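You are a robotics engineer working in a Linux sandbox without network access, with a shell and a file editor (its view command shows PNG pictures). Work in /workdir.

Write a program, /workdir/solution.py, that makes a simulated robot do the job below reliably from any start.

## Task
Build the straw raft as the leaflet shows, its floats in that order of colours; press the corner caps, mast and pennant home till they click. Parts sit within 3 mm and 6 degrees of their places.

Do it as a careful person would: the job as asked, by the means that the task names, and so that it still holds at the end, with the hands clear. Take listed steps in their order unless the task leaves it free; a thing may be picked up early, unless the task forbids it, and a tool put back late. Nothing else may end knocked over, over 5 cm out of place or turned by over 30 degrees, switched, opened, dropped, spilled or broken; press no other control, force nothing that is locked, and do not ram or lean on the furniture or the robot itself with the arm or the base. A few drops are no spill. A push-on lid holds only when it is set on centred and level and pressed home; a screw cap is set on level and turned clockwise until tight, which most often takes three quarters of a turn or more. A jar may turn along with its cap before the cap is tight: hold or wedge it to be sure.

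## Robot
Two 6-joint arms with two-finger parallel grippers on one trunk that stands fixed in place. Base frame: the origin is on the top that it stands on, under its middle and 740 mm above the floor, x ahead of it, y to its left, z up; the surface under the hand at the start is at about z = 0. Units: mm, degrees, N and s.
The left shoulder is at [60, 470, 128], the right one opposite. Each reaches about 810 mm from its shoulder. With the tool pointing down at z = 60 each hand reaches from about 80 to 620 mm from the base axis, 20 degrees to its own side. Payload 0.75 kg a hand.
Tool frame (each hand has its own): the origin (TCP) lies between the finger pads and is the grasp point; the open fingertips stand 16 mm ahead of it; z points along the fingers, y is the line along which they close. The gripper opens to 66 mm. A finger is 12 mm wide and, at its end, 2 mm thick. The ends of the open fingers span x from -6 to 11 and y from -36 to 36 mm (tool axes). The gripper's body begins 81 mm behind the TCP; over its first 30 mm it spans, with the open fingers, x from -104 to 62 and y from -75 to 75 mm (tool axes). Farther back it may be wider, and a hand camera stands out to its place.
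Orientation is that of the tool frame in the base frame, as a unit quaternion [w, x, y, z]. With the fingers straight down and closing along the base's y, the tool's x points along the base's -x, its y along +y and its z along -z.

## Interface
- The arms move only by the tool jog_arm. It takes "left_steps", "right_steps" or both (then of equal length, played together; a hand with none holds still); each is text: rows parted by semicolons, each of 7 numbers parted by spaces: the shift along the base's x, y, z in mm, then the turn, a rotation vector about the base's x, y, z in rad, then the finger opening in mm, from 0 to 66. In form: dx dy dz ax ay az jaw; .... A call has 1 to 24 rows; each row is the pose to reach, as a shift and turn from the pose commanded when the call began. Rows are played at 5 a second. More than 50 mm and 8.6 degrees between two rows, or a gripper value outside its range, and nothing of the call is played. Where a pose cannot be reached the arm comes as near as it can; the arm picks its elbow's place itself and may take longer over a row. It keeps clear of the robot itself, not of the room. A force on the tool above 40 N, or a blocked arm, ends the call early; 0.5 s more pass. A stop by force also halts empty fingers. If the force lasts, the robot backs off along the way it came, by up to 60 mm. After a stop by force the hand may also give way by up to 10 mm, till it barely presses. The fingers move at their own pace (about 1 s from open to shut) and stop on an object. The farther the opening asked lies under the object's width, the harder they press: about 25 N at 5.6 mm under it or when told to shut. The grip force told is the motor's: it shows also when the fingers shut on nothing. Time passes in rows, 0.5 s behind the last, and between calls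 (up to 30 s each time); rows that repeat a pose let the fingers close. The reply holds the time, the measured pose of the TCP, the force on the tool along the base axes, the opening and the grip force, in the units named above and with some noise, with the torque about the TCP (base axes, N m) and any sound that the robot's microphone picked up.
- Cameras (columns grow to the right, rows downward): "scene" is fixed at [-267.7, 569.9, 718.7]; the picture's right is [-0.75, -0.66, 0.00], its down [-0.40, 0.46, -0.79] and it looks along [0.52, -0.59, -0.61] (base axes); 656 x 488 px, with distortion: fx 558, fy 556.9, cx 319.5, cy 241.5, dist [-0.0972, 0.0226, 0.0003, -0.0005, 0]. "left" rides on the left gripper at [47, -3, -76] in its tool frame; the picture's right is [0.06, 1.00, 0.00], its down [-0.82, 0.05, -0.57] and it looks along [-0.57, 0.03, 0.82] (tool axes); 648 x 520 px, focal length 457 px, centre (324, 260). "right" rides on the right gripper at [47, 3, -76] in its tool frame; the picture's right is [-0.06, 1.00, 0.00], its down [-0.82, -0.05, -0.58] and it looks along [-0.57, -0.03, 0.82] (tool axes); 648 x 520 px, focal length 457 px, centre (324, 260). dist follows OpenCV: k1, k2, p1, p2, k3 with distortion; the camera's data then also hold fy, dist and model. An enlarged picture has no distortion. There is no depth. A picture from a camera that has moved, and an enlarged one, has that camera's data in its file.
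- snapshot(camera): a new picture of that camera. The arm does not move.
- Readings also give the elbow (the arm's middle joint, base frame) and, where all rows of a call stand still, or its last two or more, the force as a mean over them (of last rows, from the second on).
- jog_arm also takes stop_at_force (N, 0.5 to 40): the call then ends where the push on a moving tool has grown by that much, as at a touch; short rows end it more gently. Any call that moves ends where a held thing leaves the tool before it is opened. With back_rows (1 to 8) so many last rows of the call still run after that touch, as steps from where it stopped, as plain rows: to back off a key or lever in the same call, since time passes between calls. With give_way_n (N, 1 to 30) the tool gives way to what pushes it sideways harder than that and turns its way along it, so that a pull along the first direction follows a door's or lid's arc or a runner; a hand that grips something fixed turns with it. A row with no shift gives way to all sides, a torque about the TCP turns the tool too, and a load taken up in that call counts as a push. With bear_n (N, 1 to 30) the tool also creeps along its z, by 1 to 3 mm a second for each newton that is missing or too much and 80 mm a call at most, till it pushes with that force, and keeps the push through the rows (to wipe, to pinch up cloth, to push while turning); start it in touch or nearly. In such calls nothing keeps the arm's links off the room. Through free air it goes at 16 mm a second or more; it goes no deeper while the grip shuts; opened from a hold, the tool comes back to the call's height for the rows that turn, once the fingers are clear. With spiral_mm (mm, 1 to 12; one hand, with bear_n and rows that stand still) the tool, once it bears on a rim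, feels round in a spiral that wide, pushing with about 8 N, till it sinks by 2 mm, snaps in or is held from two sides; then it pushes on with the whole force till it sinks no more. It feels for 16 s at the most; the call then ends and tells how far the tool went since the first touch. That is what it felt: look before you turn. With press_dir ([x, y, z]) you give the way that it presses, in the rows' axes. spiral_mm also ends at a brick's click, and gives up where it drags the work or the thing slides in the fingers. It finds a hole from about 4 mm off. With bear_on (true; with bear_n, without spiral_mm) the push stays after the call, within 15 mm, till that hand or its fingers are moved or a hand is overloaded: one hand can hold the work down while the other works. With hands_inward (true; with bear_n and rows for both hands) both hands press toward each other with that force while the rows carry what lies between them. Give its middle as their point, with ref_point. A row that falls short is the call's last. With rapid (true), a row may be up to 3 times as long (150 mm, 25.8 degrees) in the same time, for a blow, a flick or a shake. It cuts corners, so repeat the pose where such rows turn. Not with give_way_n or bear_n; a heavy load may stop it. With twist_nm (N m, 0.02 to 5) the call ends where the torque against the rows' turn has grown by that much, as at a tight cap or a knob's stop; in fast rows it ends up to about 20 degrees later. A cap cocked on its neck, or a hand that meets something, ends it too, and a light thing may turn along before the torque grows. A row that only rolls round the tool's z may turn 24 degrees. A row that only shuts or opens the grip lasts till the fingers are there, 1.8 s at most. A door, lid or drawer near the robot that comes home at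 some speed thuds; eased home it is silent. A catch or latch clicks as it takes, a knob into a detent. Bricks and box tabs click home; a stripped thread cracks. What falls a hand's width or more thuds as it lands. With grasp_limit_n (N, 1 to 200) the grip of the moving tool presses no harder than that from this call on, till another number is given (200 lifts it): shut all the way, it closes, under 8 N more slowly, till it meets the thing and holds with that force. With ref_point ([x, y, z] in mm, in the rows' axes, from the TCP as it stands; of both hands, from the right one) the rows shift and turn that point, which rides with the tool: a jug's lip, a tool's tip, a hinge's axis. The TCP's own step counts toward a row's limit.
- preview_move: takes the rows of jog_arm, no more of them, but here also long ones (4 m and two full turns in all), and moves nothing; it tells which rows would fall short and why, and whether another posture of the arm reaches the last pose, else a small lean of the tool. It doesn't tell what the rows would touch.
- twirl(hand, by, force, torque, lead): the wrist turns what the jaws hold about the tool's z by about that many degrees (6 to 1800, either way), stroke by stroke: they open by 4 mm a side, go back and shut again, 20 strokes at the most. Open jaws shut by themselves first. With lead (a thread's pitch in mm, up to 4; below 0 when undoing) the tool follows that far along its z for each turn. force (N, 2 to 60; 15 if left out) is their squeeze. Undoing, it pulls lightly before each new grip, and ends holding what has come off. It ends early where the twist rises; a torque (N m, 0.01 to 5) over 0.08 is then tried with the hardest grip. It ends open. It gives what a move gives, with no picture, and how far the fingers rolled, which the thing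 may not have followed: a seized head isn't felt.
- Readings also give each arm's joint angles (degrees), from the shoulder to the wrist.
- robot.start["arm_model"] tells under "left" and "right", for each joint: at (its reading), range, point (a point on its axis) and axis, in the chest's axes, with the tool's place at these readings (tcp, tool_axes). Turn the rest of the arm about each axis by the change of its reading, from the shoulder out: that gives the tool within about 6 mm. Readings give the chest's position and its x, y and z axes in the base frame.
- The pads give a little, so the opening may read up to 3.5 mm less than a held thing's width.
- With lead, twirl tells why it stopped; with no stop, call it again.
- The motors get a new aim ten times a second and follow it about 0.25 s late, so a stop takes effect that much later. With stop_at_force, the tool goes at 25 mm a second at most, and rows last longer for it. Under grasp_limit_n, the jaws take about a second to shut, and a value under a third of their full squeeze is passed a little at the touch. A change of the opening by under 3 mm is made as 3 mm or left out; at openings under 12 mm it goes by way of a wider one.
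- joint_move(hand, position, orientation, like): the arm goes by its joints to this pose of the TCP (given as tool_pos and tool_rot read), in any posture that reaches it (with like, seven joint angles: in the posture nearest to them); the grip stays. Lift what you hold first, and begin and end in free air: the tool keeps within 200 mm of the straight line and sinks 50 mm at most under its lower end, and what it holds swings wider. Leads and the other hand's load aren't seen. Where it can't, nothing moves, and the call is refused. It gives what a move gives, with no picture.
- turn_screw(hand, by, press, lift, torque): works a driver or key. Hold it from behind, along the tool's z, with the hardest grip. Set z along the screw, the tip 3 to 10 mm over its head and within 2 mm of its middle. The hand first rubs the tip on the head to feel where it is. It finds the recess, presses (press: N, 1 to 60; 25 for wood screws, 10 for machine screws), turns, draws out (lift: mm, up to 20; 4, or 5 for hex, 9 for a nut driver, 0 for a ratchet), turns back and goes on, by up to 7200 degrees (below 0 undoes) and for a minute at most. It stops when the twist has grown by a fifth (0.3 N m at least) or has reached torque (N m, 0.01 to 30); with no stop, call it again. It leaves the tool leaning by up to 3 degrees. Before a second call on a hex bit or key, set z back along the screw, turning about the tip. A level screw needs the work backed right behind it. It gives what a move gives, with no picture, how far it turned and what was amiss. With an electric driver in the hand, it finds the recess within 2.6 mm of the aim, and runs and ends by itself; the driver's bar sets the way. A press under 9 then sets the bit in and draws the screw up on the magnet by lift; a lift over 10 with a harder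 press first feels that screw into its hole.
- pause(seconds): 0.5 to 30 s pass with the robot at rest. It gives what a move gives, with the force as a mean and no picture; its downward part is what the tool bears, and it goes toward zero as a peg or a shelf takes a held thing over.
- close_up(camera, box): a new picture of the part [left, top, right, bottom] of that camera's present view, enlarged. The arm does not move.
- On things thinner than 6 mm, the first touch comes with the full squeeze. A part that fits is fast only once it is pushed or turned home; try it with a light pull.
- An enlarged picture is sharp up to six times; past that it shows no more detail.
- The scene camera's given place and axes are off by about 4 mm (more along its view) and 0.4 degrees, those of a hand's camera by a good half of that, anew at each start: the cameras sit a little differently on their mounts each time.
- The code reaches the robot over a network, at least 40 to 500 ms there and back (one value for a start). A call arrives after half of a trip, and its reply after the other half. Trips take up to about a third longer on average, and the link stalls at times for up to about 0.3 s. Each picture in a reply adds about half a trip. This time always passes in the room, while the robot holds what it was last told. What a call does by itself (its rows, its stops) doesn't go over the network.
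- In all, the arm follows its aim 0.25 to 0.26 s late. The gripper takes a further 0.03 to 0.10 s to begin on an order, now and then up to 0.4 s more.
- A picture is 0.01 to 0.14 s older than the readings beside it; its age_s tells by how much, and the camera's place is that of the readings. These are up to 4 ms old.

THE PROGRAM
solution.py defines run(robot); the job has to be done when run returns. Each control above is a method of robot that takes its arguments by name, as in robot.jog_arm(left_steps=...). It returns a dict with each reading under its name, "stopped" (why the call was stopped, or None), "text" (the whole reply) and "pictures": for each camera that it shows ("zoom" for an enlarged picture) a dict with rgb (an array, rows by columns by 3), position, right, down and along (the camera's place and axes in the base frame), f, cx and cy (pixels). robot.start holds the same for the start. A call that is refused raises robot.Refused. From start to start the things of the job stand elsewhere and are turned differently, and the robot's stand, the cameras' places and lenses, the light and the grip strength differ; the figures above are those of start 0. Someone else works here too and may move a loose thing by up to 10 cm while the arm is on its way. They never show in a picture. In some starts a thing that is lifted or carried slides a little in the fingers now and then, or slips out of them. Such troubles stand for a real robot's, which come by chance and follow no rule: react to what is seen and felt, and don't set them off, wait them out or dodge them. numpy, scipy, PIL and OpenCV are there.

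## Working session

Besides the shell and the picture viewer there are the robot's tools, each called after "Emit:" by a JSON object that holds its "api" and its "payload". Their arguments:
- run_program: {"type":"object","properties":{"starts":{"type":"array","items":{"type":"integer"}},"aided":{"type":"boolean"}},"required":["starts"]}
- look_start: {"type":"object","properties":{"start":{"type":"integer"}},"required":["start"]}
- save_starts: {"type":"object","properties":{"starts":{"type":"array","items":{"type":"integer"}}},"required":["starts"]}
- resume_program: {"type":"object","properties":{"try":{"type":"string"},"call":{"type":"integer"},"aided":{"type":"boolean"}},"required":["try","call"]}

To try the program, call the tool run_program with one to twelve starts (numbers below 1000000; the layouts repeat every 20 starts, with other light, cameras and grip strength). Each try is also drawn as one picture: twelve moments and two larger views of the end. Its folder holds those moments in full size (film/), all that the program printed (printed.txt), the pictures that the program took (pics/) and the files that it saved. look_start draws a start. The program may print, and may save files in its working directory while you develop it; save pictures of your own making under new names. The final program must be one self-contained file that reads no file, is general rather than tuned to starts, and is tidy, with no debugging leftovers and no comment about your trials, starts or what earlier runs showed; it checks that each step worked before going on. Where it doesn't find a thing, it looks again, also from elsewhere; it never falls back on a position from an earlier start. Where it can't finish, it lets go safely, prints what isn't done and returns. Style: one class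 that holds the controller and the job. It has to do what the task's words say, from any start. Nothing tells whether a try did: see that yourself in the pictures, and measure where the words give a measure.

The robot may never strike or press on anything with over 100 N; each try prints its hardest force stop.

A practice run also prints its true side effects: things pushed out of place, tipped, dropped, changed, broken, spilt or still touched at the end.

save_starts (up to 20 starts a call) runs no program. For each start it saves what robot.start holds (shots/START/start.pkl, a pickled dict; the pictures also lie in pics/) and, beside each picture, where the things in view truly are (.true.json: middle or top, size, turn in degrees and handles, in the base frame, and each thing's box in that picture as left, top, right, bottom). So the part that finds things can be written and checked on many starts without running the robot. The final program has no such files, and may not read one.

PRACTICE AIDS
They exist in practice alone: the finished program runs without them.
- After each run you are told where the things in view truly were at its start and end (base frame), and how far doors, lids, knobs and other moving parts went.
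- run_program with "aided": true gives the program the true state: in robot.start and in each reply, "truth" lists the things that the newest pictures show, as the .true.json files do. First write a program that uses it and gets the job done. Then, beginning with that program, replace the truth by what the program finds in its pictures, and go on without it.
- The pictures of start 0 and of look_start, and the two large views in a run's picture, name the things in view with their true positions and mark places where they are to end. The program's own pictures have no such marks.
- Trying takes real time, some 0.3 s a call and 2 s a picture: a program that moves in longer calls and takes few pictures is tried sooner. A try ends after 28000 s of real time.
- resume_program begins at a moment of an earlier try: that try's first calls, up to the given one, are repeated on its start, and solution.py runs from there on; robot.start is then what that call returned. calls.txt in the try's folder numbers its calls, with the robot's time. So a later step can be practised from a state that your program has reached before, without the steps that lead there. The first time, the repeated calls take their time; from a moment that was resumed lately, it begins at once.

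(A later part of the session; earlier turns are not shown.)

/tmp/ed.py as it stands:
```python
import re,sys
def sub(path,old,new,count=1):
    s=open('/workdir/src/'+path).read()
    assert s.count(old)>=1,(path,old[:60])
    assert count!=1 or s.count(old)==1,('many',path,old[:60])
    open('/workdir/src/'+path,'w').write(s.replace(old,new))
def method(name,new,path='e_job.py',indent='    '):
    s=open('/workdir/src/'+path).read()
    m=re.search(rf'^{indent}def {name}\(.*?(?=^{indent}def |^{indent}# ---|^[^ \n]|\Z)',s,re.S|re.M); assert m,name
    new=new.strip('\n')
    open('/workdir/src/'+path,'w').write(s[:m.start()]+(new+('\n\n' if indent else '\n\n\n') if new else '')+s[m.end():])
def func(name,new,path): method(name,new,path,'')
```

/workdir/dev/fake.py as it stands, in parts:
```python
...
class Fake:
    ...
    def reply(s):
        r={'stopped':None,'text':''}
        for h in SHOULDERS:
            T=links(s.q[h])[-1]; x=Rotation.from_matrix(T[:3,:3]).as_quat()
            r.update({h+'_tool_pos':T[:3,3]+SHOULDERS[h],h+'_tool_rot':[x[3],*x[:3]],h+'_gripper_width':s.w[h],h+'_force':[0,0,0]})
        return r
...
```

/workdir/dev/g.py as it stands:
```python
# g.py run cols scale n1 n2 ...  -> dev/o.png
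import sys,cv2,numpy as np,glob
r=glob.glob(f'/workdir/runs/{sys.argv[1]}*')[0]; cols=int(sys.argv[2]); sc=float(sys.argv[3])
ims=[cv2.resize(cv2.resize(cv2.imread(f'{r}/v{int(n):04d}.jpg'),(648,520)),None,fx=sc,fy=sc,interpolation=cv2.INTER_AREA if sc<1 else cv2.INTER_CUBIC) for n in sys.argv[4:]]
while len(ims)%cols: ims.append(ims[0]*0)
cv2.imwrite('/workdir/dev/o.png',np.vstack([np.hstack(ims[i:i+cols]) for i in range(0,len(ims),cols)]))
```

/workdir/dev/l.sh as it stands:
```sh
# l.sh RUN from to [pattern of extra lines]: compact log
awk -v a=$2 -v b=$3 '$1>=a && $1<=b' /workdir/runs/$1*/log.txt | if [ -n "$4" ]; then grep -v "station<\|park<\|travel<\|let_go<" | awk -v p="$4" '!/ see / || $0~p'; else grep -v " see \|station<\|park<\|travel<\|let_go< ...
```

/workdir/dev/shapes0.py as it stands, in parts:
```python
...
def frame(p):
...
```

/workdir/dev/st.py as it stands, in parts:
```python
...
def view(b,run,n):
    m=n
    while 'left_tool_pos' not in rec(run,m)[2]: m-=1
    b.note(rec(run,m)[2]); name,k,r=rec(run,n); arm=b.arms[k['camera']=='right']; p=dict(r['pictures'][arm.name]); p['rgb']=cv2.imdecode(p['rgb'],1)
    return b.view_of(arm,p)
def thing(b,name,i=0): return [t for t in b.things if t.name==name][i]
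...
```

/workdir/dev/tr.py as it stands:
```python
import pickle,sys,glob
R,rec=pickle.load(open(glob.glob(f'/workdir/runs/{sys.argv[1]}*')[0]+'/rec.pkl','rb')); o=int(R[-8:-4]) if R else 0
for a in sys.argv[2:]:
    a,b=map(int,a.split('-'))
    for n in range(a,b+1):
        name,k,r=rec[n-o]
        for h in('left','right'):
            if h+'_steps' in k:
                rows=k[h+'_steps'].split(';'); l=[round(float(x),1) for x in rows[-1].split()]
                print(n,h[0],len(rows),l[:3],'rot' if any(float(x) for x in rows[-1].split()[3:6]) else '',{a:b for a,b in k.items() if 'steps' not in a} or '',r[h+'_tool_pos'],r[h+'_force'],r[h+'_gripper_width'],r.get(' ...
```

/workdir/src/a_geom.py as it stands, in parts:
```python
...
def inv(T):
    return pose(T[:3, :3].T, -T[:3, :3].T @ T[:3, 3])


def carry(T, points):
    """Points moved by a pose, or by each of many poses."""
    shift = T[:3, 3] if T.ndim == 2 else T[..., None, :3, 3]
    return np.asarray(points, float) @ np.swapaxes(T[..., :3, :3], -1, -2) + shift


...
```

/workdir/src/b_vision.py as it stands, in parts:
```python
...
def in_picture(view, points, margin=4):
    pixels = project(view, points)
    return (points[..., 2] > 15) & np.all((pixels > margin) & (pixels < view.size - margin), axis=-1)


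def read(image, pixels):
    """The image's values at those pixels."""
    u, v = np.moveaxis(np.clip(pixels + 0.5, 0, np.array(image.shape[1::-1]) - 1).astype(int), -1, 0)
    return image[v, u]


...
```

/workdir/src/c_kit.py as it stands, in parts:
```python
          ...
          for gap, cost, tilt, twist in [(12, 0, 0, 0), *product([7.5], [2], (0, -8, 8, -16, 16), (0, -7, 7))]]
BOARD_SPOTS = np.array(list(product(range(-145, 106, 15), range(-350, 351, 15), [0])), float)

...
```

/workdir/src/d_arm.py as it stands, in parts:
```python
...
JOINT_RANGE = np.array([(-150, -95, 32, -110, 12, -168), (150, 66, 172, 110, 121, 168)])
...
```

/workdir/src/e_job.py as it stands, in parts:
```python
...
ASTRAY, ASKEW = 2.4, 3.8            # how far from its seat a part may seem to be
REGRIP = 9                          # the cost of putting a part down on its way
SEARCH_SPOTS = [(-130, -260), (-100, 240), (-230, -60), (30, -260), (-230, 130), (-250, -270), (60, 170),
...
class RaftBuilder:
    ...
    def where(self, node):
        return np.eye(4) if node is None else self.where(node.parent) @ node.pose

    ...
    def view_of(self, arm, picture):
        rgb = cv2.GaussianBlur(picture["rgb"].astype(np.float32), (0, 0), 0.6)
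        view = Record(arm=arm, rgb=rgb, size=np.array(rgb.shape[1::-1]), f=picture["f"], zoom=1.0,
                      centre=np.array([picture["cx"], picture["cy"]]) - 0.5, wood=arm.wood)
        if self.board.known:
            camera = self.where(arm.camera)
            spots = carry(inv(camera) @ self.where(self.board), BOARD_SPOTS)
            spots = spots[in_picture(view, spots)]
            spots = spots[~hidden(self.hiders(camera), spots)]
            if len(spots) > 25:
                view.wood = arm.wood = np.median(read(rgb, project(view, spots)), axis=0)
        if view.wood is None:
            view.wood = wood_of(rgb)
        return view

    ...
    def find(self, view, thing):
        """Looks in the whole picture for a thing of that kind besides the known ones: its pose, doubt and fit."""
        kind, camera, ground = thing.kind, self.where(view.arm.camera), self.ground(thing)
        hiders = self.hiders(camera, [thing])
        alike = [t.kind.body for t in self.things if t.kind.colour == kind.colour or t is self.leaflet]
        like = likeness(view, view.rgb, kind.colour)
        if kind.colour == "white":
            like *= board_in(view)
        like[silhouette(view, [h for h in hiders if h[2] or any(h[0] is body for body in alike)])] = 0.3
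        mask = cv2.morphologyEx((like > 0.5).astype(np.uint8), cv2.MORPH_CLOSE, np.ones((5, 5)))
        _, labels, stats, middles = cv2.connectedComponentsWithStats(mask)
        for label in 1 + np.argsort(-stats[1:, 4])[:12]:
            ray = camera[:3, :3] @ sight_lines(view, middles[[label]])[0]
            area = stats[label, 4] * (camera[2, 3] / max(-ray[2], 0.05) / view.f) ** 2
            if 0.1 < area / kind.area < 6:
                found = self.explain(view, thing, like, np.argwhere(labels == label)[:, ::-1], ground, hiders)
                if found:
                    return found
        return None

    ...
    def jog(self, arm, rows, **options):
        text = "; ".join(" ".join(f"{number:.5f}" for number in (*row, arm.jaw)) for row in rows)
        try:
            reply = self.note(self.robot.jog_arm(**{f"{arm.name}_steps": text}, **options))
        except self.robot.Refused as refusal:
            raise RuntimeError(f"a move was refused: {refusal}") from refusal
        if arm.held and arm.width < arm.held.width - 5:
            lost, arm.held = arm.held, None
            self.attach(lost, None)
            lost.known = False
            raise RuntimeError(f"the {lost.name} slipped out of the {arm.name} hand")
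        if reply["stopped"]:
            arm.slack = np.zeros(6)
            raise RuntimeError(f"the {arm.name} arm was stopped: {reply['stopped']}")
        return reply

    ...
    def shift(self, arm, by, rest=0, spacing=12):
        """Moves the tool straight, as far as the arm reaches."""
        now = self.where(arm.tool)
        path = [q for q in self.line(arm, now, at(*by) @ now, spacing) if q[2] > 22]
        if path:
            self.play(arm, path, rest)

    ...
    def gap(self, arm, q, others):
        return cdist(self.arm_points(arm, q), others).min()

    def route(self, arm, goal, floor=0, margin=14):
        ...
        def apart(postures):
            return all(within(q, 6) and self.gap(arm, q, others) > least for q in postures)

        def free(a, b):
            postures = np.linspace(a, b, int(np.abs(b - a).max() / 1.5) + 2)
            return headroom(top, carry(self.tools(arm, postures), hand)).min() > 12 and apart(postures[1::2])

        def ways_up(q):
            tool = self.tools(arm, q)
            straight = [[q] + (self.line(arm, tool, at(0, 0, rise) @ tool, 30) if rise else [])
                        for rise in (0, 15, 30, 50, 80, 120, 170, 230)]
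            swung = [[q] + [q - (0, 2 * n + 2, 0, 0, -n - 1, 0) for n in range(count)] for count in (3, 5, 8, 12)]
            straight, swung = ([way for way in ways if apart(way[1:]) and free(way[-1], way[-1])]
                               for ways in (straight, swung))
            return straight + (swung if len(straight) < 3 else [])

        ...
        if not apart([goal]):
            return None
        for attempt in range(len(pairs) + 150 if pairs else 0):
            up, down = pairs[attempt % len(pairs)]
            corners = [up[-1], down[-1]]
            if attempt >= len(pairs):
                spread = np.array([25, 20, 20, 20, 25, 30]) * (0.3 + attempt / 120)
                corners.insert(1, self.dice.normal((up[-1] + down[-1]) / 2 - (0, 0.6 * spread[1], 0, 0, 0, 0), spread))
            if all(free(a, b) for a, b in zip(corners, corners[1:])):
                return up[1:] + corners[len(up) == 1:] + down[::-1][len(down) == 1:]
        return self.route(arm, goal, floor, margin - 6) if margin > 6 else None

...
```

```bash
cd /workdir && python3 - <<'E'
exec(open('dev/ed.py').read())
sub('c_kit.py','BOARD_SPOTS = np.array(list(product(range(-145, 106, 15), range(-350, 351, 15), [0])), float)',
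 'BOARD_SPOTS = np.array(list(product(range(-144, 109, 12), range(-348, 349, 12), [0])), float)')
sub('e_job.py','''            spots = carry(inv(camera) @ self.where(self.board), BOARD_SPOTS)
            spots = spots[in_picture(view, spots)]
''','''            spots = carry(self.where(self.board), BOARD_SPOTS)
            if any(thing.seat for thing in self.parts):     # the floats shade the board under them
                spots = spots[np.abs(carry(inv(self.frame.pose), spots)).max(1) > 102]
            spots = carry(inv(camera), spots)
            spots = spots[in_picture(view, spots)]
''')
sub('e_job.py','if len(spots) > 25:','if len(spots) > 15:')
sub('e_job.py','''            area = stats[label, 4] * (camera[2, 3] / max(-ray[2], 0.05) / view.f) ** 2
            if 0.1 < area / kind.area < 6:''','''            far = camera[2, 3] / max(-ray[2], 0.05)
            area, spot = stats[label, 4] * (far / view.f) ** 2, camera[:3, 3] + far * ray
            if 0.1 < area / kind.area < 6 and np.linalg.norm(spot) < REACH:''')
sub('e_job.py','REGRIP = 9 ','REACH = 800                         # what lies farther from the base is no part of the job\nREGRIP = 9 ')
sub('e_job.py','''        if reply["stopped"]:
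            arm.slack = np.zeros(6)
            raise RuntimeError(f"the {arm.name} arm was stopped: {reply['stopped']}")''','''        if reply["stopped"] or "out of reach" in reply["text"]:
            arm.slack = np.zeros(6)
            raise RuntimeError(f"the {arm.name} arm was stopped: {reply['stopped'] or 'out of reach'}")''')
sub('e_job.py','if q[2] > 22]','if q[2] > 27]')
sub('e_job.py','''            return all(within(q, 6) and self.gap(arm, q, others) > least for q in postures)''','''            return all(self.gap(arm, q, others) > least for q in postures)''')
sub('e_job.py','''            straight, swung = ([way for way in ways if apart(way[1:]) and free(way[-1], way[-1])]''','''            straight, swung = ([way for way in ways if within(way[1:]) and apart(way[1:]) and free(way[-1], way[-1])]''')
sub('e_job.py','''            if all(free(a, b) for a, b in zip(corners, corners[1:])):''','''            if within(corners[1:]) and all(free(a, b) for a, b in zip(corners, corners[1:])):''')
func('within','''
def within(postures):
    """Whether an arm can pass through all of these postures."""
    return all(np.all((q > JOINT_RANGE[0] - 2) & (q < JOINT_RANGE[1] + 2)) for q in postures)
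''','d_arm.py')
E
cat dev/all.sh; W=200 bash dev/l.sh 025_start73 515 700 "cap|frame" | grep -v "misfit" | head -120
```

```text
cd /workdir; (python3 dev/fake.py 0 1 2 3 4 5 6 7 8 9 > /tmp/f1.txt 2>&1 & python3 dev/fake.py 10 11 12 13 14 15 16 17 18 19 > /tmp/f2.txt 2>&1; wait); cat /tmp/f1.txt /tmp/f2.txt | cut -c1-200 | sed 's/Trying again: //; s/  */ /g'
516 ease 14: 26/0.9s2.0 19/0.6 19/0.6 15/0.9 16/0.4 17/0.5 15/0.9
526 ease 3: 15/0.9 15/1.4 13/1.4 13/1.6 11/0.4 9/0.7 8/0.6 7/0.4 6/0.7s0.8 5/0.6s1.0 3/0.9s1.0
527 ease 2: 3/0.9s1.0 1/0.4s1.1
544 press 60.9F6 60.4F11 60.2F13 60.0F15 59.8F18 59.6F21 59.3F22 59.1F26 58.8F28 58.7F28 58.8F31 58.8F31 58.7F33 58.7F34 58.8F26 59.1F20 59.2F18 59.5F17
548 see l548 frame n323 m0.56 d[0.1 0.1 0. ][-0. -0. 0.1] sd0.3>[0.1 0.3 0.1][0.1 0.1 0.1]
548 MISS l548 cap n74 m0.31
549 MISS r549 cap n20 m0.00
549 insert<494 right cap -> ERR the cap is not where it was let go tcp[435 -38 65] lean31 w65.9 f[ 6 6 -4]
549 SAID Trying again: the cap is not where it was let go.
549 ADVANCE cap
552 see r552 frame n607 m0.48 d[0.4 0.6 0.4][ 0. -0. 0.] sd0.5>[0.1 0.2 0.2][0.1 0.1 0.1]
552 MISS r552 yellow float n97 m0.30
552 see r552 cap n85 m0.85 d[0.1 0.2 0.3][-0.2 0. 0. ] sd0.4>[0.3 0.3 0.3][0.8 0.7 0. ]
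555 see r555 frame n472 m0.73 d[1.2 0.2 0.9][ 0.1 -0. -0.1] sd0.5>[0.1 0.3 0.3][0.1 0.1 0.1]
555 MISS r555 red float n92 m0.30
555 see r555 cap n85 m1.00 d[-0.1 -0. 0.1][-0.1 0. -0. ] sd0.3>[0.2 0.3 0.2][0.4 0.4 0. ]
555 see r555 cap n94 m1.00 d[ 0.1 -0.2 0.1][-0. -0. -0.] sd0.3>[0.1 0.2 0.3][0.3 0.2 0. ]
558 see r558 frame n565 m0.51 d[-0.3 0.4 0. ][0. 0. 0.] sd0.4>[0.1 0.2 0.2][0.1 0.1 0. ]
558 see r558 cap n85 m0.81 d[0.1 0.1 0. ][ 0. 0. -0.] sd0.3>[0.2 0.3 0.2][0.7 0.7 0. ]
561 see r561 frame n713 m0.49 d[-0. 0.4 0.5][ 0. -0. 0.] sd0.5>[0.2 0.3 0.2][0.1 0.1 0. ]
561 MISS r561 red float n91 m0.30
561 MISS r561 yellow float n91 m0.30
561 MISS r561 blue float n87 m0.30
561 see r561 cap n82 m0.90 d[ 0.2 -0. 0. ][-0. -0.1 -0. ] sd0.3>[0.2 0.3 0.3][0.7 0.7 0. ]
561 see r561 cap n85 m1.00 d[-0.1 0. -0.1][-0. 0. -0.] sd0.3>[0.2 0.2 0.2][0.4 0.4 0. ]
561 see r561 cap n95 m1.00 d[-0.1 -0.1 0. ][-0. 0. -0.] sd0.3>[0.1 0.2 0.3][0.3 0.2 0. ]
562 see r562 cap n71 m0.97 d[ 0.6 -0.8 -4. ][0.5 0.4 0. ] sd21.0>[1.5 2.9 2.1][0.8 0.7 0. ]
562 ends cap 0.61+0.00 0.40-0.20
562 FOUND cap [452.9 -1.5 42.4] x[ 0.2 -1. -0. ] z[-0. -0. 1.]
565 see l565 frame n127 m0.59 d[0.1 0.3 0.1][ 0. -0. 0.] sd0.4>[0.2 0.2 0.3][0.1 0.1 0.1]
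565 see l565 cap n89 m0.74 d[ 5.6 -10.7 7.3][-0.1 0.1 0. ] sd2.9>[0.1 0.2 0.2][0.7 0.6 0. ]
566 see l566 cap n89 m0.81 d[-0. -0.5 -0.7][-0.8 -0.4 0. ] sd0.7>[0.2 0.5 0.5][0.5 0.4 0. ]
566 ends cap 0.40+0.00 0.25-0.20
568 see r568 frame n387 m0.55 d[-0. 0.2 0.1][0. 0. 0.] sd0.4>[0.2 0.2 0.2][0.1 0.1 0. ]
568 see r568 cap n91 m0.85 d[-0.2 0.1 -0. ][-0. 0. 0.] sd0.3>[0.1 0.1 0.3][0.3 0.2 0. ]
571 see r571 cap n90 m0.65 d[ 0.1 0.9 -0.5][-0.2 -0.2 0. ] sd1.0>[0.2 0.4 0.6][0.6 0.5 0. ]
571 ends cap 0.25+0.00 0.15-0.20
580 ease 0: 49/7.1 32/3.3 26/1.2 19/1.9 14/1.5 9/3.9 8/1.8 5/0.3 3/0.5 1/1.1
581 grasp<568 right cap k0 tcp[444 -10 65] lean19 w14.8 f[-12 -14 0]
586 see l586 frame n300 m0.62 d[0.1 0. 0. ][ 0. -0. 0.] sd0.2>[0.1 0.2 0.1][0.1 0. 0. ]
586 see l586 cap n33 m0.96 d[-0.1 0.5 -0.3][ 0.2 -0.2 0. ] sd1.3>[0.8 0.4 0.2][1.4 1.2 0. ]
587 see r587 cap n56 m1.00 d[-0.3 0.3 -0.2][ 0.1 0.3 -0. ] sd0.7>[0.1 0.2 0.2][0.3 0.3 0. ]
597 ease 27: 51/1.2 48/0.5 46/0.9 41/0.2 38/0.7 36/0.7 36/0.3 35/0.3s0.8 33/0.7s0.8 33/1.2s0.9 25/1.1
598 see l598 frame n303 m0.68 d[ 0.1 -0. -0. ][ 0. -0. 0.1] sd0.2>[0.1 0.2 0.1][0. 0. 0.]
598 see l598 cap n36 m1.00 d[-0.1 -0. -0.5][-0.2 -0.1 0. ] sd0.6>[0.5 0.3 0.2][0.8 0.6 0. ]
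603 ease 14: 25/1.6 22/1.1 20/0.4 19/1.0 19/2.8 14/0.8
608 ease 3: 14/0.8 10/0.5 8/0.6 7/0.5 5/0.4 4/0.5
609 ease 2: 4/0.5 3/0.7
615 !! heard: snap
621 press 71.1F3 69.5F11 69.4F13 69.3F16 69.2F18 69.1F20 68.0F24 68.1F15 68.1F13 68.2F10 68.2F7 68.3F5 68.3F2
625 see l625 frame n265 m0.61 d[ 0.1 -0.1 -0. ][ 0. -0. 0.] sd0.2>[0.1 0.2 0.1][0. 0. 0.]
625 see l625 cap n78 m0.90 d[0.1 0.2 0.5][-1.5 -0.5 0. ] sd1.3>[1.1 0.5 0.4][1. 1.1 0. ]
626 MISS r626 frame n206 m0.42
626 see r626 cap n94 m0.55 d[ 0. -0. -0.][ 0. 0.1 -0. ] sd1.1>[0.1 0.2 0.2][0.6 0.6 0. ]
626 insert<582 right cap tcp[433 -24 111] lean20 w65.5 f[14 16 0]
626 ADVANCE cap
628 see r628 frame n567 m0.61 d[ 0.3 -0.1 0.2][ 0. -0. -0.] sd0.5>[0.2 0.2 0.3][0.1 0.1 0.1]
628 MISS r628 yellow float n55 m0.44
628 MISS r628 red float n35 m0.40
628 MISS r628 cap n46 m0.38
628 see r628 cap n91 m0.79 d[-0.1 0.1 0. ][0. 0. 0.] sd0.3>[0.1 0.1 0.3][0.3 0.2 0. ]
628 MISS r628 sail n75 m0.37
628 ends deck 0.39+0.20 0.32-0.20
628 FOUND deck [ 379.9 -168.9 23.8] x[ 1. -0. 0.] z[-0. 0. 1.]
630 MISS r630 frame n425 m0.40
630 MISS r630 yellow float n33 m0.50
630 MISS r630 blue float n40 m0.46
630 MISS r630 blue float n36 m0.47
630 see r630 cap n50 m0.52 d[-0.1 0.1 0.2][-0.3 -0.2 -0. ] sd0.5>[0.2 0.4 0.4][0.8 0.9 0. ]
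630 see r630 cap n92 m0.89 d[-0.1 -0.1 -0.1][-0.1 0. 0. ] sd0.3>[0.1 0.1 0.3][0.2 0.2 0. ]
632 see r632 frame n622 m0.60 d[ 0.8 -0.4 0.1][-0. -0. -0.] sd0.5>[0.2 0.3 0.2][0.1 0.1 0.1]
632 see r632 cap n81 m0.84 d[0. 0. 0.1][-0.2 -0.1 -0. ] sd0.3>[0.2 0.3 0.2][0.7 0.6 0. ]
632 see r632 cap n82 m0.65 d[-0.2 0. 0. ][ 0.1 -0. 0. ] sd0.4>[0.2 0.4 0.3][0.8 0.8 0. ]
632 see r632 cap n85 m1.00 d[-0. 0. -0.1][-0. 0. -0.] sd0.3>[0.2 0.2 0.2][0.4 0.4 0. ]
632 see r632 cap n94 m1.00 d[-0. -0. 0.][-0. 0. 0.] sd0.3>[0.1 0.1 0.3][0.2 0.2 0. ]
632 ends deck 0.37+0.00 0.28-0.20
634 see l634 cap n91 m0.92 d[-0.5 0.2 -0.2][ 0.6 -0.2 0. ] sd0.9>[0.1 0.2 0.7][0.4 0.4 0. ]
634 ends cap 0.63+0.00 0.33-0.20
646 ease 0: 69/1.2s2.0 42/2.0 36/1.1 25/0.3s0.6 20/0.9 16/0.5 13/0.2 11/0.5 9/0.6 6/0.9 4/0.6 1/0.7 -1/0.9
650 grasp<632 left cap k0 -> ERR the cap was not gripped tcp[191 334 80] lean1 w65.9 f[-1 1 -5]
650 SAID Trying again: the cap was not gripped.
650 ADVANCE cap
652 see r652 frame n281 m0.67 d[-0.4 -0.1 -0.3][-0. 0. 0.] sd0.4>[0.1 0.3 0.3][0.1 0.1 0. ]
652 see r652 cap n91 m1.00 d[-0. 0.1 0. ][-0. -0. -0.] sd0.3>[0.1 0.1 0.3][0.2 0.2 0. ]
654 see r654 frame n648 m0.52 d[0.1 0.3 0.5][ 0. -0. 0.] sd0.4>[0.2 0.3 0.2][0.1 0.1 0. ]
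654 MISS r654 red float n91 m0.30
654 MISS r654 yellow float n91 m0.30
654 see r654 cap n83 m0.88 d[ 0.1 -0. 0. ][-0.1 -0.1 0. ] sd0.3>[0.2 0.3 0.2][0.6 0.6 0. ]
654 see r654 cap n47 m0.61 d[-0. 0. 0.][ 0. -0.1 -0. ] sd0.4>[0.2 0.4 0.3][0.8 0.8 0. ]
654 MISS r654 cap n85 m0.21
654 see r654 cap n94 m1.00 d[ 0.1 -0.1 0.1][-0. -0. -0.] sd0.3>[0.1 0.2 0.3][0.2 0.2 0. ]
657 see l657 frame n613 m0.72 d[0.6 0.3 0.4][-0. -0. 0.] sd0.5>[0.2 0.2 0.2][0.1 0.1 0. ]
657 MISS l657 blue float n87 m0.30
657 MISS l657 yellow float n91 m0.37
657 see l657 cap n78 m0.87 d[-0. 0.1 0.1][ 0. 0.1 -0. ] sd0.3>[0.3 0.2 0.2][0.6 0.6 0. ]
657 see l657 cap n80 m0.94 d[ 0. -0.1 0.2][ 0.2 -0. -0. ] sd0.4>[0.3 0.2 0.2][0.7 0.7 0. ]
658 see l658 cap n93 m0.87 d[ 0.1 -0. -0.1][ 0.2 -0.2 0. ] sd3.6>[0.3 0.1 0.8][0.4 0.4 0. ]
658 ends cap 0.60+0.00 0.36-0.20
658 FOUND cap [100.4 342.9 8.4] x[0.1 1. 0. ] z[ 0. -0. 1.]
660 see l660 frame n241 m0.54 d[0.7 0. 0.8][-0. -0.1 0. ] sd0.5>[0.2 0.2 0.3][0.1 0.1 0. ]
660 see l660 cap n92 m1.00 d[0.7 0.5 1.2][-0. 0. 0.] sd0.8>[0.1 0.2 0.5][0.4 0.3 0. ]
662 see l662 cap n92 m1.00 d[-0.1 0.1 0.1][ 0. 0.1 -0. ] sd0.6>[0.2 0.1 0.5][0.3 0.3 0. ]
664 see r664 frame n422 m0.53 d[-0.2 0. -0.1][-0. 0. 0.] sd0.4>[0.2 0.2 0.2][0.1 0.1 0. ]
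664 see r664 cap n92 m0.89 d[-0.1 -0. -0.1][-0. 0. 0.] sd0.3>[0.1 0.1 0.3][0.2 0.2 0. ]
666 see l666 cap n80 m1.00 d[ 0.4 0.2 -0.6][0.1 0. 0. ] sd1.0>[0.1 0.1 0.7][0.5 0.5 0. ]
666 ends cap 0.78+0.00 0.37-0.20
676 ease 0: 53/0.5s1.0 37/1.0 26/0.3 20/0.3 16/0.7 13/0.6 11/0.4 9/0.3 6/0.2 4/0.4 1/0.7
677 grasp<664 left cap k0 tcp[100 337 22] lean21 w14.8 f[ 0 -4 7]
681 see r681 frame n229 m0.85 d[-0.2 -0.1 0. ][ 0. -0. -0.] sd0.4>[0.1 0.3 0.1][0.1 0.1 0.1]
681 see r681 cap n24 m0.92 d[0.5 0.3 0.2][-0.3 0.1 -0. ] sd1.3>[0.8 0.4 0.3][1. 1.7 0. ]
682 see l682 cap n40 m1.00 d[ 0.2 -0.1 -0.3][ 0.4 -0.5 -0. ] sd0.8>[0.2 0.1 0.3][0.9 1.3 0. ]
692 ease 27: 41/2.3s1.3 40/2.4 39/1.6 37/0.6 36/0.5 36/0.9 34/0.8 31/1.0 30/0.1s0.8 28/0.3s1.0 27/0.7s1.2
693 see r693 frame n238 m0.83 d[-0.1 -0.1 0.1][-0. 0. -0.] sd0.3>[0.1 0.2 0.1][0. 0. 0.]
693 see r693 cap n27 m0.81 d[ 0.5 0.4 -1.7][ 0.3 -0.5 -0. ] sd0.6>[0.5 0.2 0.2][0.8 1.4 0. ]
698 ease 14: 26/0.5 22/0.5 20/0.3 18/0.2 16/0.1 13/0.4
```

```bash
cd /workdir && W=200 bash dev/l.sh 025_start73 470 516 "cap|frame|bar" | grep -v "misfit" | tail -32; python3 dev/g.py 025_start73 3 0.66 497 498 548 549 634 654
```

```text
474 see r474 frame n737 m0.57 d[-0. -0. -0.1][-0. -0. -0.] sd0.5>[0.2 0.3 0.3][0.1 0.1 0.1]
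474 MISS r474 red float n93 m0.30
474 MISS r474 yellow float n89 m0.30
474 see r474 bar n266 m0.94 d[-0. 0. -0.1][ 0. -0. -0.] sd0.3>[0.2 0.3 0.2][0.3 0.1 0.1]
474 see r474 bar n283 m0.88 d[ 0. 0. -0.][ 0. -0. 0.] sd0.3>[0.2 0.3 0.2][0.2 0.1 0.1]
474 see r474 cap n81 m0.92 d[ 0. 0.1 -0.1][-0.2 -0.1 0. ] sd0.5>[0.3 0.5 0.3][0.9 0.9 0. ]
474 see r474 cap n35 m1.00 d[ 0.1 -0. -0. ][ 0. -0. -0.] sd0.3>[0.2 0.3 0.3][0.6 0.5 0. ]
474 see r474 cap n85 m1.00 d[-0.1 0.1 -0.3][ 0. 0. -0.] sd0.3>[0.2 0.2 0.2][0.4 0.4 0. ]
474 see r474 cap n95 m1.00 d[ 0. -0.1 0. ][-0. -0. -0.] sd0.3>[0.1 0.2 0.3][0.3 0.3 0. ]
476 see r476 frame n743 m0.60 d[-0.1 0.1 0.1][0. 0. 0.] sd0.3>[0.2 0.3 0.2][0.1 0.1 0.1]
476 MISS r476 red float n93 m0.37
476 MISS r476 yellow float n89 m0.30
476 see r476 bar n266 m0.92 d[ 0.1 -0.1 0.1][-0. -0. 0.] sd0.3>[0.2 0.3 0.2][0.3 0.1 0.1]
476 see r476 bar n283 m0.87 d[-0. 0.1 0. ][0. 0. 0.] sd0.2>[0.2 0.2 0.2][0.2 0.1 0.1]
476 see r476 cap n80 m0.90 d[0.1 0. 0.1][-0.1 -0. 0. ] sd0.4>[0.2 0.4 0.3][0.9 0.8 0. ]
476 see r476 cap n84 m1.00 d[-0.1 0. 0.1][-0.1 0. -0. ] sd0.2>[0.2 0.2 0.2][0.4 0.4 0. ]
476 see r476 cap n95 m1.00 d[ 0.1 -0.2 0.1][-0. -0. -0.] sd0.3>[0.1 0.1 0.3][0.3 0.3 0. ]
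479 see r479 cap n92 m0.79 d[ 0.1 -0.5 -0.3][-0.4 -0.2 0. ] sd0.9>[0.2 0.1 0.5][0.4 0.3 0. ]
479 ends cap 0.43+0.00 0.19-0.20
492 ease 0: 42/12.4s0.7 26/4.8 21/3.8 16/2.2 16/1.6 15/1.2 12/1.7 11/2.0 9/0.9 6/1.1 3/2.7 2/1.5 1/1.7 -0/2.2
493 grasp<476 right cap k13 tcp[497 -3 17] lean34 w14.8 f[-5 -7 4]
497 see l497 bar n129 m0.99 d[-0.2 -0.4 0.2][ 0.3 0.1 -0.2] sd0.9>[0.1 0.3 0.2][0.3 0.1 0.2]
497 see l497 bar n211 m0.94 d[ 0.2 -0. -0.1][-0. -0. 0.] sd0.6>[0.2 0.3 0.1][0.2 0.1 0.1]
497 see l497 frame n250 m0.92 d[0. 0. 0.][0. 0. 0.] sd0.3>[0.1 0.2 0.1][0.1 0.1 0.1]
497 see l497 cap n44 m0.81 d[ 1.2 -0.6 0.9][ 5.1 8. -0. ] sd1.4>[0.9 0.8 0.2][1.4 1.4 0. ]
498 see r498 cap n38 m1.00 d[-2.6 2.6 0.6][-2.8 -3.4 0. ] sd1.2>[0.2 0.2 0.4][1.5 1.3 0. ]
509 ease 27: 53/4.5s4.8 47/0.4 47/2.0 42/1.2 41/1.0 37/0.3 35/0.6 34/0.2 32/0.4 31/0.3 28/0.9 25/0.5
510 see l510 bar n126 m1.00 d[ 0.2 -0.3 0. ][ 0.1 0. -0. ] sd1.1>[0.1 0.2 0.2][0.2 0.1 0.1]
510 see l510 bar n214 m0.91 d[-0.1 0.1 -0.1][ 0. -0. -0.] sd0.5>[0.2 0.3 0.1][0.2 0.1 0.1]
510 see l510 frame n248 m0.90 d[-0. -0. -0.][ 0. -0. -0.] sd0.2>[0.1 0.2 0.1][0.1 0.1 0.1]
510 see l510 cap n43 m0.93 d[ 0.2 -0.2 0.1][-2.3 -1.9 -0. ] sd0.7>[0.5 0.5 0.2][1.2 1. 0. ]
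516 ease 14: 26/0.9s2.0 19/0.6 19/0.6 15/0.9 16/0.4 17/0.5 15/0.9
```

View /workdir/dev/o.png

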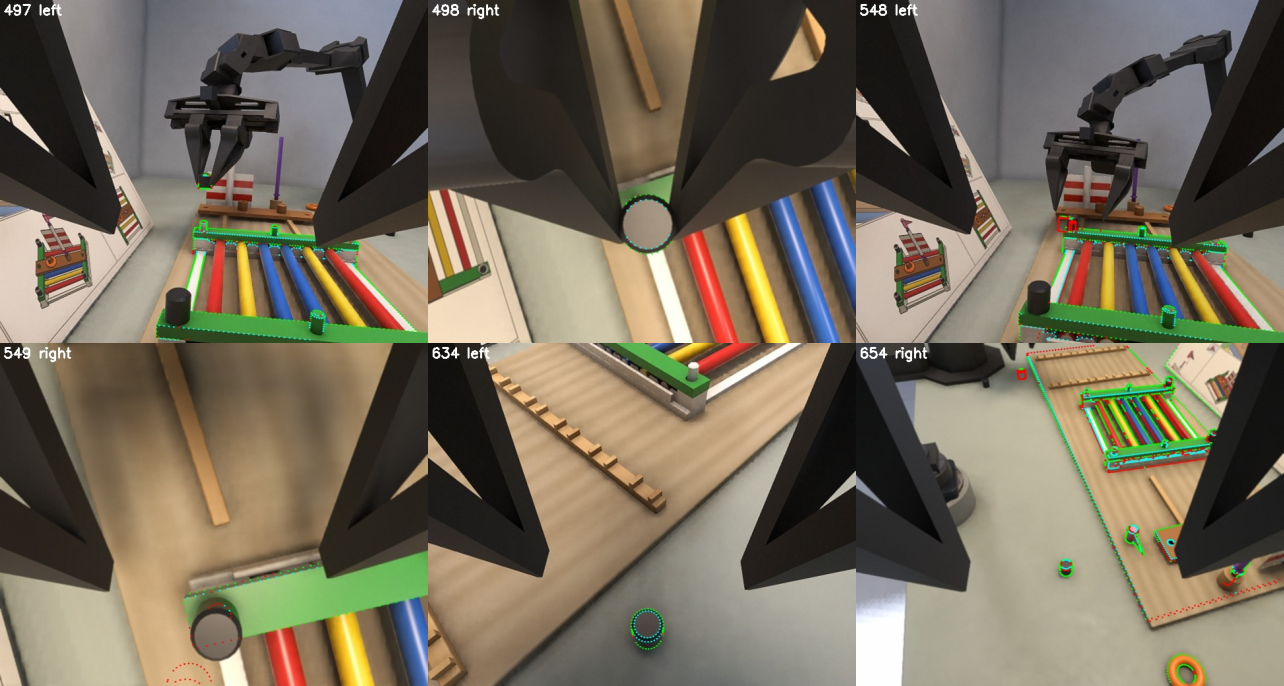

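```bash
cd /workdir && python3 dev/tr.py 025_start73 524-548 | cut -c1-170; grep "frame\|bar" runs/025_start73/log.txt | awk '$1>=548 && $1<=549' | cut -c1-170
```

```text
524 r 1 [0.0, 0.0, -2.5]   [465.8, -1.6, 65.8] [3.8, 4.2, 2.7] 14.4 
525 r 1 [0.2, -0.2, -2.5]   [466.1, -1.6, 65.0] [2.5, 1.9, 3.5] 14.4 
526 r 1 [-0.1, -0.1, -2.5]   [466.4, -1.3, 63.0] [2.1, 2.7, 4.3] 14.4 
527 r 1 [-0.2, -0.2, -3.0]   [466.5, -1.9, 60.9] [-0.4, 1.2, 5.6] 14.4 
528 r 1 [-1.0, -1.0, -5.0]   [467.0, -1.5, 60.4] [4.4, 3.6, 10.7] 14.4 
529 r 1 [-1.0, -1.0, -5.0]   [467.0, -1.4, 60.2] [4.0, 3.6, 13.3] 14.4 
530 r 1 [-1.0, -1.0, -5.0]   [467.3, -1.4, 60.0] [4.9, 2.9, 15.0] 14.4 
531 r 1 [-1.0, -1.0, -5.0]   [467.4, -1.4, 59.8] [2.3, 1.3, 18.3] 14.4 
532 r 1 [-1.0, -1.0, -5.0]   [467.7, -1.5, 59.6] [3.0, 1.3, 20.9] 14.4 
533 r 1 [-1.0, -1.0, -5.0]   [467.9, -1.5, 59.3] [3.0, 1.5, 22.3] 14.4 
534 r 1 [-1.0, -1.0, -5.0]   [468.2, -1.5, 59.1] [4.5, 2.3, 25.7] 14.4 
535 r 1 [-0.8, -0.7, -3.7]   [468.7, -1.5, 58.8] [2.4, 1.0, 28.3] 14.4 
536 r 1 [-0.6, -0.5, -2.7]   [469.0, -1.3, 58.7] [3.9, 1.2, 28.0] 14.4 
537 r 1 [-0.6, -0.6, -2.8]   [469.2, -0.9, 58.8] [3.7, 1.9, 30.8] 14.4 
538 r 1 [-0.4, -0.4, -2.0]   [469.5, -0.7, 58.8] [3.6, 0.6, 31.0] 14.4 
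539 r 1 [-0.4, -0.4, -2.0]   [469.8, -0.8, 58.7] [3.2, 1.6, 32.8] 14.4 
540 r 1 [-0.4, -0.4, -2.0]   [470.1, -0.5, 58.7] [4.5, 1.7, 34.2] 14.4 
541 r 1 [0.8, 0.8, 4.0]   [470.3, -0.5, 58.8] [1.7, 0.0, 26.5] 14.4 
542 r 1 [0.8, 0.8, 4.0]   [470.1, -0.7, 59.1] [-6.1, -4.8, 20.2] 14.4 
543 r 1 [0.8, 0.8, 4.0]   [470.0, -0.9, 59.2] [-5.0, -4.2, 18.2] 14.4 
544 r 1 [0.8, 0.8, 4.0]   [469.8, -1.0, 59.5] [-4.5, -2.9, 17.2] 14.4 
545 r 2 [0.0, 0.0, 0.0]   [473.0, -3.6, 59.2] [-2.3, -2.8, 16.9] 23.8 
546 r 3 [-12.2, -28.3, 62.5] rot  [447.5, -37.5, 71.7] [11.4, 11.6, -3.8] 24.5 
547 r 3 [0.0, 0.0, 0.0]   [446.2, -38.5, 71.7] [5.6, 6.2, -4.1] 65.9 
548   818    see l548 bar n145 m0.98 d[-0.7 10.6  0.2][ 0.1  0.  -4.1] sd2.7>[0.1 0.3 0.2][0.2 0.1 0.2]
548   818    see l548 bar n223 m0.90 d[-1.   0.1  0.1][-0.1  0.  -0.3] sd0.5>[0.2 0.3 0.1][0.2 0.1 0.1]
548   818    see l548 frame n323 m0.56 d[0.1 0.1 0. ][-0.  -0.   0.1] sd0.3>[0.1 0.3 0.1][0.1 0.1 0.1]
549   818    see r549 bar n79 m0.66 d[-0.7 -0.8  0.1][ 0.1 -0.  -0.1] sd0.9>[0.1 0.1 0.3][0.2 0.1 0.1]
```

```bash
cd /workdir && grep -n "deck" runs/025_start79/log.txt | grep "ends\|FOUND\|SAID\|grasp" | cut -c1-160; cat runs/025_start62/printed.txt; grep "pennant" runs/025_start62/log.txt | tail -32 | cut -c1-170
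```

```text
30:  8    17     ends deck 0.36+0.09 0.31-0.20
31:  8    17  FOUND deck [ 171.7 -260.1   10.9] x[-0.1 -1.  -0. ] z[-0. -0.  1.]
120: 31    65   ends deck 0.41+0.20 0.34-0.20
185: 44    84    ends deck 0.39+0.20 0.33-0.17
186: 44    84 FOUND deck [ 170.  -250.6   15.4] x[-0.1 -1.  -0. ] z[-0.1 -0.   1. ]
194: 46    88   ends deck 0.45+0.20 0.40-0.20
533:632   752    ends deck 0.36+0.20 0.42+0.20
534:632   752 grasp<630 right deck k0 -> ERR the deck lies the other way round  tcp[ 163 -270   83] lean24 w65.9 f[3 6 2]
535:632   752 SAID Trying again: the deck lies the other way round.
539:634   756    ends deck 0.42-0.20 0.39+0.20
540:634   756 grasp<632 right deck k0 -> ERR the deck lies the other way round  tcp[ 166 -226   70] lean21 w65.9 f[-1 -7 -1]
541:634   756 SAID Trying again: the deck lies the other way round.
545:636   759    ends deck 0.36+0.20 0.43+0.15
547:647   770 grasp<634 right deck k0   tcp[ 168 -252   24] lean22 w44.8 f[-1  0  0]
556:651   778    ends deck 0.46+0.20 0.40-0.20
565:655   780    ends deck 0.43+0.20 0.35-0.20
910 the pennant was not gripped. | 962 The raft is built. | cpu 75
  9    17     see l7 pennant n136 m0.79 d[-0.2  0.2  0. ][ 0.4  0.1 -0.4] sd3.7>[1.2 0.3 0.9][0.9 1.  0.8]
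  9    17  FOUND pennant [ 257.1 -154.5   20.6] x[ 0. -1. -0.] z[-0. -0.  1.]
 24    56   MISS r24 pennant n23 m0.15
 29    61    see r26 pennant n147 m0.88 d[-0.6 -0.3  0. ][ 0.7 -0.4 -2.5] sd3.6>[0.5 0.4 0.9][0.9 0.9 0.6]
 29    61 FOUND pennant [ 257.4 -150.8   20.6] x[ 0. -1.  0.] z[-0.  0.  1.]
 33    72   see r33 pennant n145 m0.84 d[ 0.2 -0.1  0.2][-0.  -0.1 -0.1] sd0.8>[0.4 0.4 0.8][0.7 0.7 0.4]
 36    79   see l36 pennant n82 m0.91 d[ 0.3 -0.3  0.6][-0.1  0.1  0. ] sd0.7>[0.3 0.1 0.3][0.6 0.6 0.4]
891   957 ADVANCE pennant
894   966    see l894 pennant n126 m0.93 d[ 0.4 -0.1  0. ][-0.9  0.3 -0.2] sd0.9>[0.5 0.1 0.4][0.3 0.4 0.2]
910   982 grasp<891 left pennant k0 -> ERR the pennant was not gripped  tcp[ 257 -105   84] lean30 w65.9 f[0 1 0]
910   982 SAID Trying again: the pennant was not gripped.
910   982 ADVANCE pennant
912   983    see l912 pennant n128 m0.96 d[ 1.   0.2 -0.9][-0.2  0.2  0. ] sd3.4>[0.7 0.1 0.7][0.3 0.5 0.2]
925   994 grasp<910 left pennant k0   tcp[ 258 -136   34] lean30 w13.0 f[-7 16  0]
928   999    see r928 pennant n135 m0.82 d[-0.8 -0.1  1.3][ 0.1 -2.1  1.1] sd2.5>[1.1 0.5 0.1][1.  0.7 1. ]
929   999    see l929 pennant n69 m0.88 d[-0.7  0.4 -0.3][0.4 1.7 0.3] sd1.0>[0.3 0.2 0.2][0.2 0.2 0.9]
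937  1005    see r937 pennant n143 m0.81 d[ 0.3 -0.1 -0.3][-0.  -2.2 -1.1] sd1.1>[0.7 0.3 0.1][0.3 0.6 0.9]
938  1005    see l938 pennant n69 m0.90 d[ 0.   0.1 -0. ][0.  2.  0.5] sd0.5>[0.3 0.2 0.2][0.1 0.2 0.8]
955  1021    see r955 pennant n150 m0.99 d[ 0.2  0.5 -0.8][ 0.6 -0.1  1.6] sd3.2>[1.2 0.5 0.3][1.1 0.6 1. ]
956  1021    see l956 pennant n130 m0.96 d[ 0.1 -1.1  0. ][ 0.1  0.1 -2.4] sd1.1>[0.3 0.1 0.3][0.3 0.3 0.2]
956  1021    misfit pennant [-0.  0.  0.] 1.5
956  1021 insert<926 left pennant   tcp[387 103 260] lean30 w65.9 f[-3  2 -1]
958  1025   see l958 pennant n152 m0.77 d[-0.   0.5  0.3][-0.4 -0.2  0.4] sd2.7>[0.1 0.4 0.4][0.6 0.5 0.6]
960  1029   see r960 pennant n126 m0.93 d[ 0.  -0.1 -0.1][-0.  -0.1 -0.2] sd0.5>[0.3 0.1 0.1][0.5 0.3 0.3]
```

```bash
cd /workdir && W=260 bash dev/l.sh 025_start62 891 925 ; python3 dev/tr.py 025_start62 900-908 | cut -c1-120;  python3 dev/g.py 025_start79 3 0.66 632 634 636
```

```text
891 misfit sail [ 0.2 -0.4 0.1] 1.7
891 insert<853 right sail tcp[364 30 211] lean53 w65.7 f[ 6 10 -1]
891 ADVANCE pennant
907 ease 0: 43/13.7s1.0 27/2.9 23/2.5 22/1.4 18/1.5 15/1.2 13/2.0 12/1.9 11/2.4 10/3.1 10/3.1 7/0.5 4/3.1 1/3.6
910 grasp<891 left pennant k0 -> ERR the pennant was not gripped tcp[ 257 -105 84] lean30 w65.9 f[0 1 0]
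910 SAID Trying again: the pennant was not gripped.
910 ADVANCE pennant
924 ease 0: 56/2.7 48/4.4 31/2.2 28/0.5 21/1.1 17/0.3 13/1.1 12/1.4 10/0.6 7/1.6 4/1.2 2/0.3 -1/0.1
925 grasp<910 left pennant k0 tcp[ 258 -136 34] lean30 w13.0 f[-7 16 0]
900 l 1 [-0.9, -1.5, -2.0]   [250.2, -133.1, 49.7] [-5.8, 17.0, 0.1] 26.0 
901 l 1 [-1.4, -0.0, -1.4]   [248.2, -134.1, 49.8] [-2.9, 8.7, 1.9] 26.0 
902 l 1 [0.0, -0.1, -2.9]   [248.0, -135.3, 48.6] [-1.7, 5.8, 3.2] 26.0 
903 l 1 [2.8, 1.7, -2.0]   [247.9, -136.0, 48.7] [1.0, -1.6, 3.2] 26.0 
904 l 1 [0.2, 1.0, -2.0]   [248.1, -136.3, 48.2] [0.0, -3.6, 4.4] 26.0 
905 l 1 [0.1, 1.0, -2.0]   [247.8, -135.0, 44.2] [0.3, -5.0, 3.4] 26.0 
906 l 1 [0.4, -1.3, -2.1]   [247.6, -134.2, 40.0] [-4.3, 8.0, 1.9] 26.0 
907 l 1 [-2.1, -3.0, -0.2]   [248.0, -135.3, 37.0] [-5.6, 16.9, -1.0] 26.0 
908 l 2 [0.0, 0.0, 0.0]   [248.1, -135.5, 37.0] [-5.7, 16.1, 0.3] 26.0 
```

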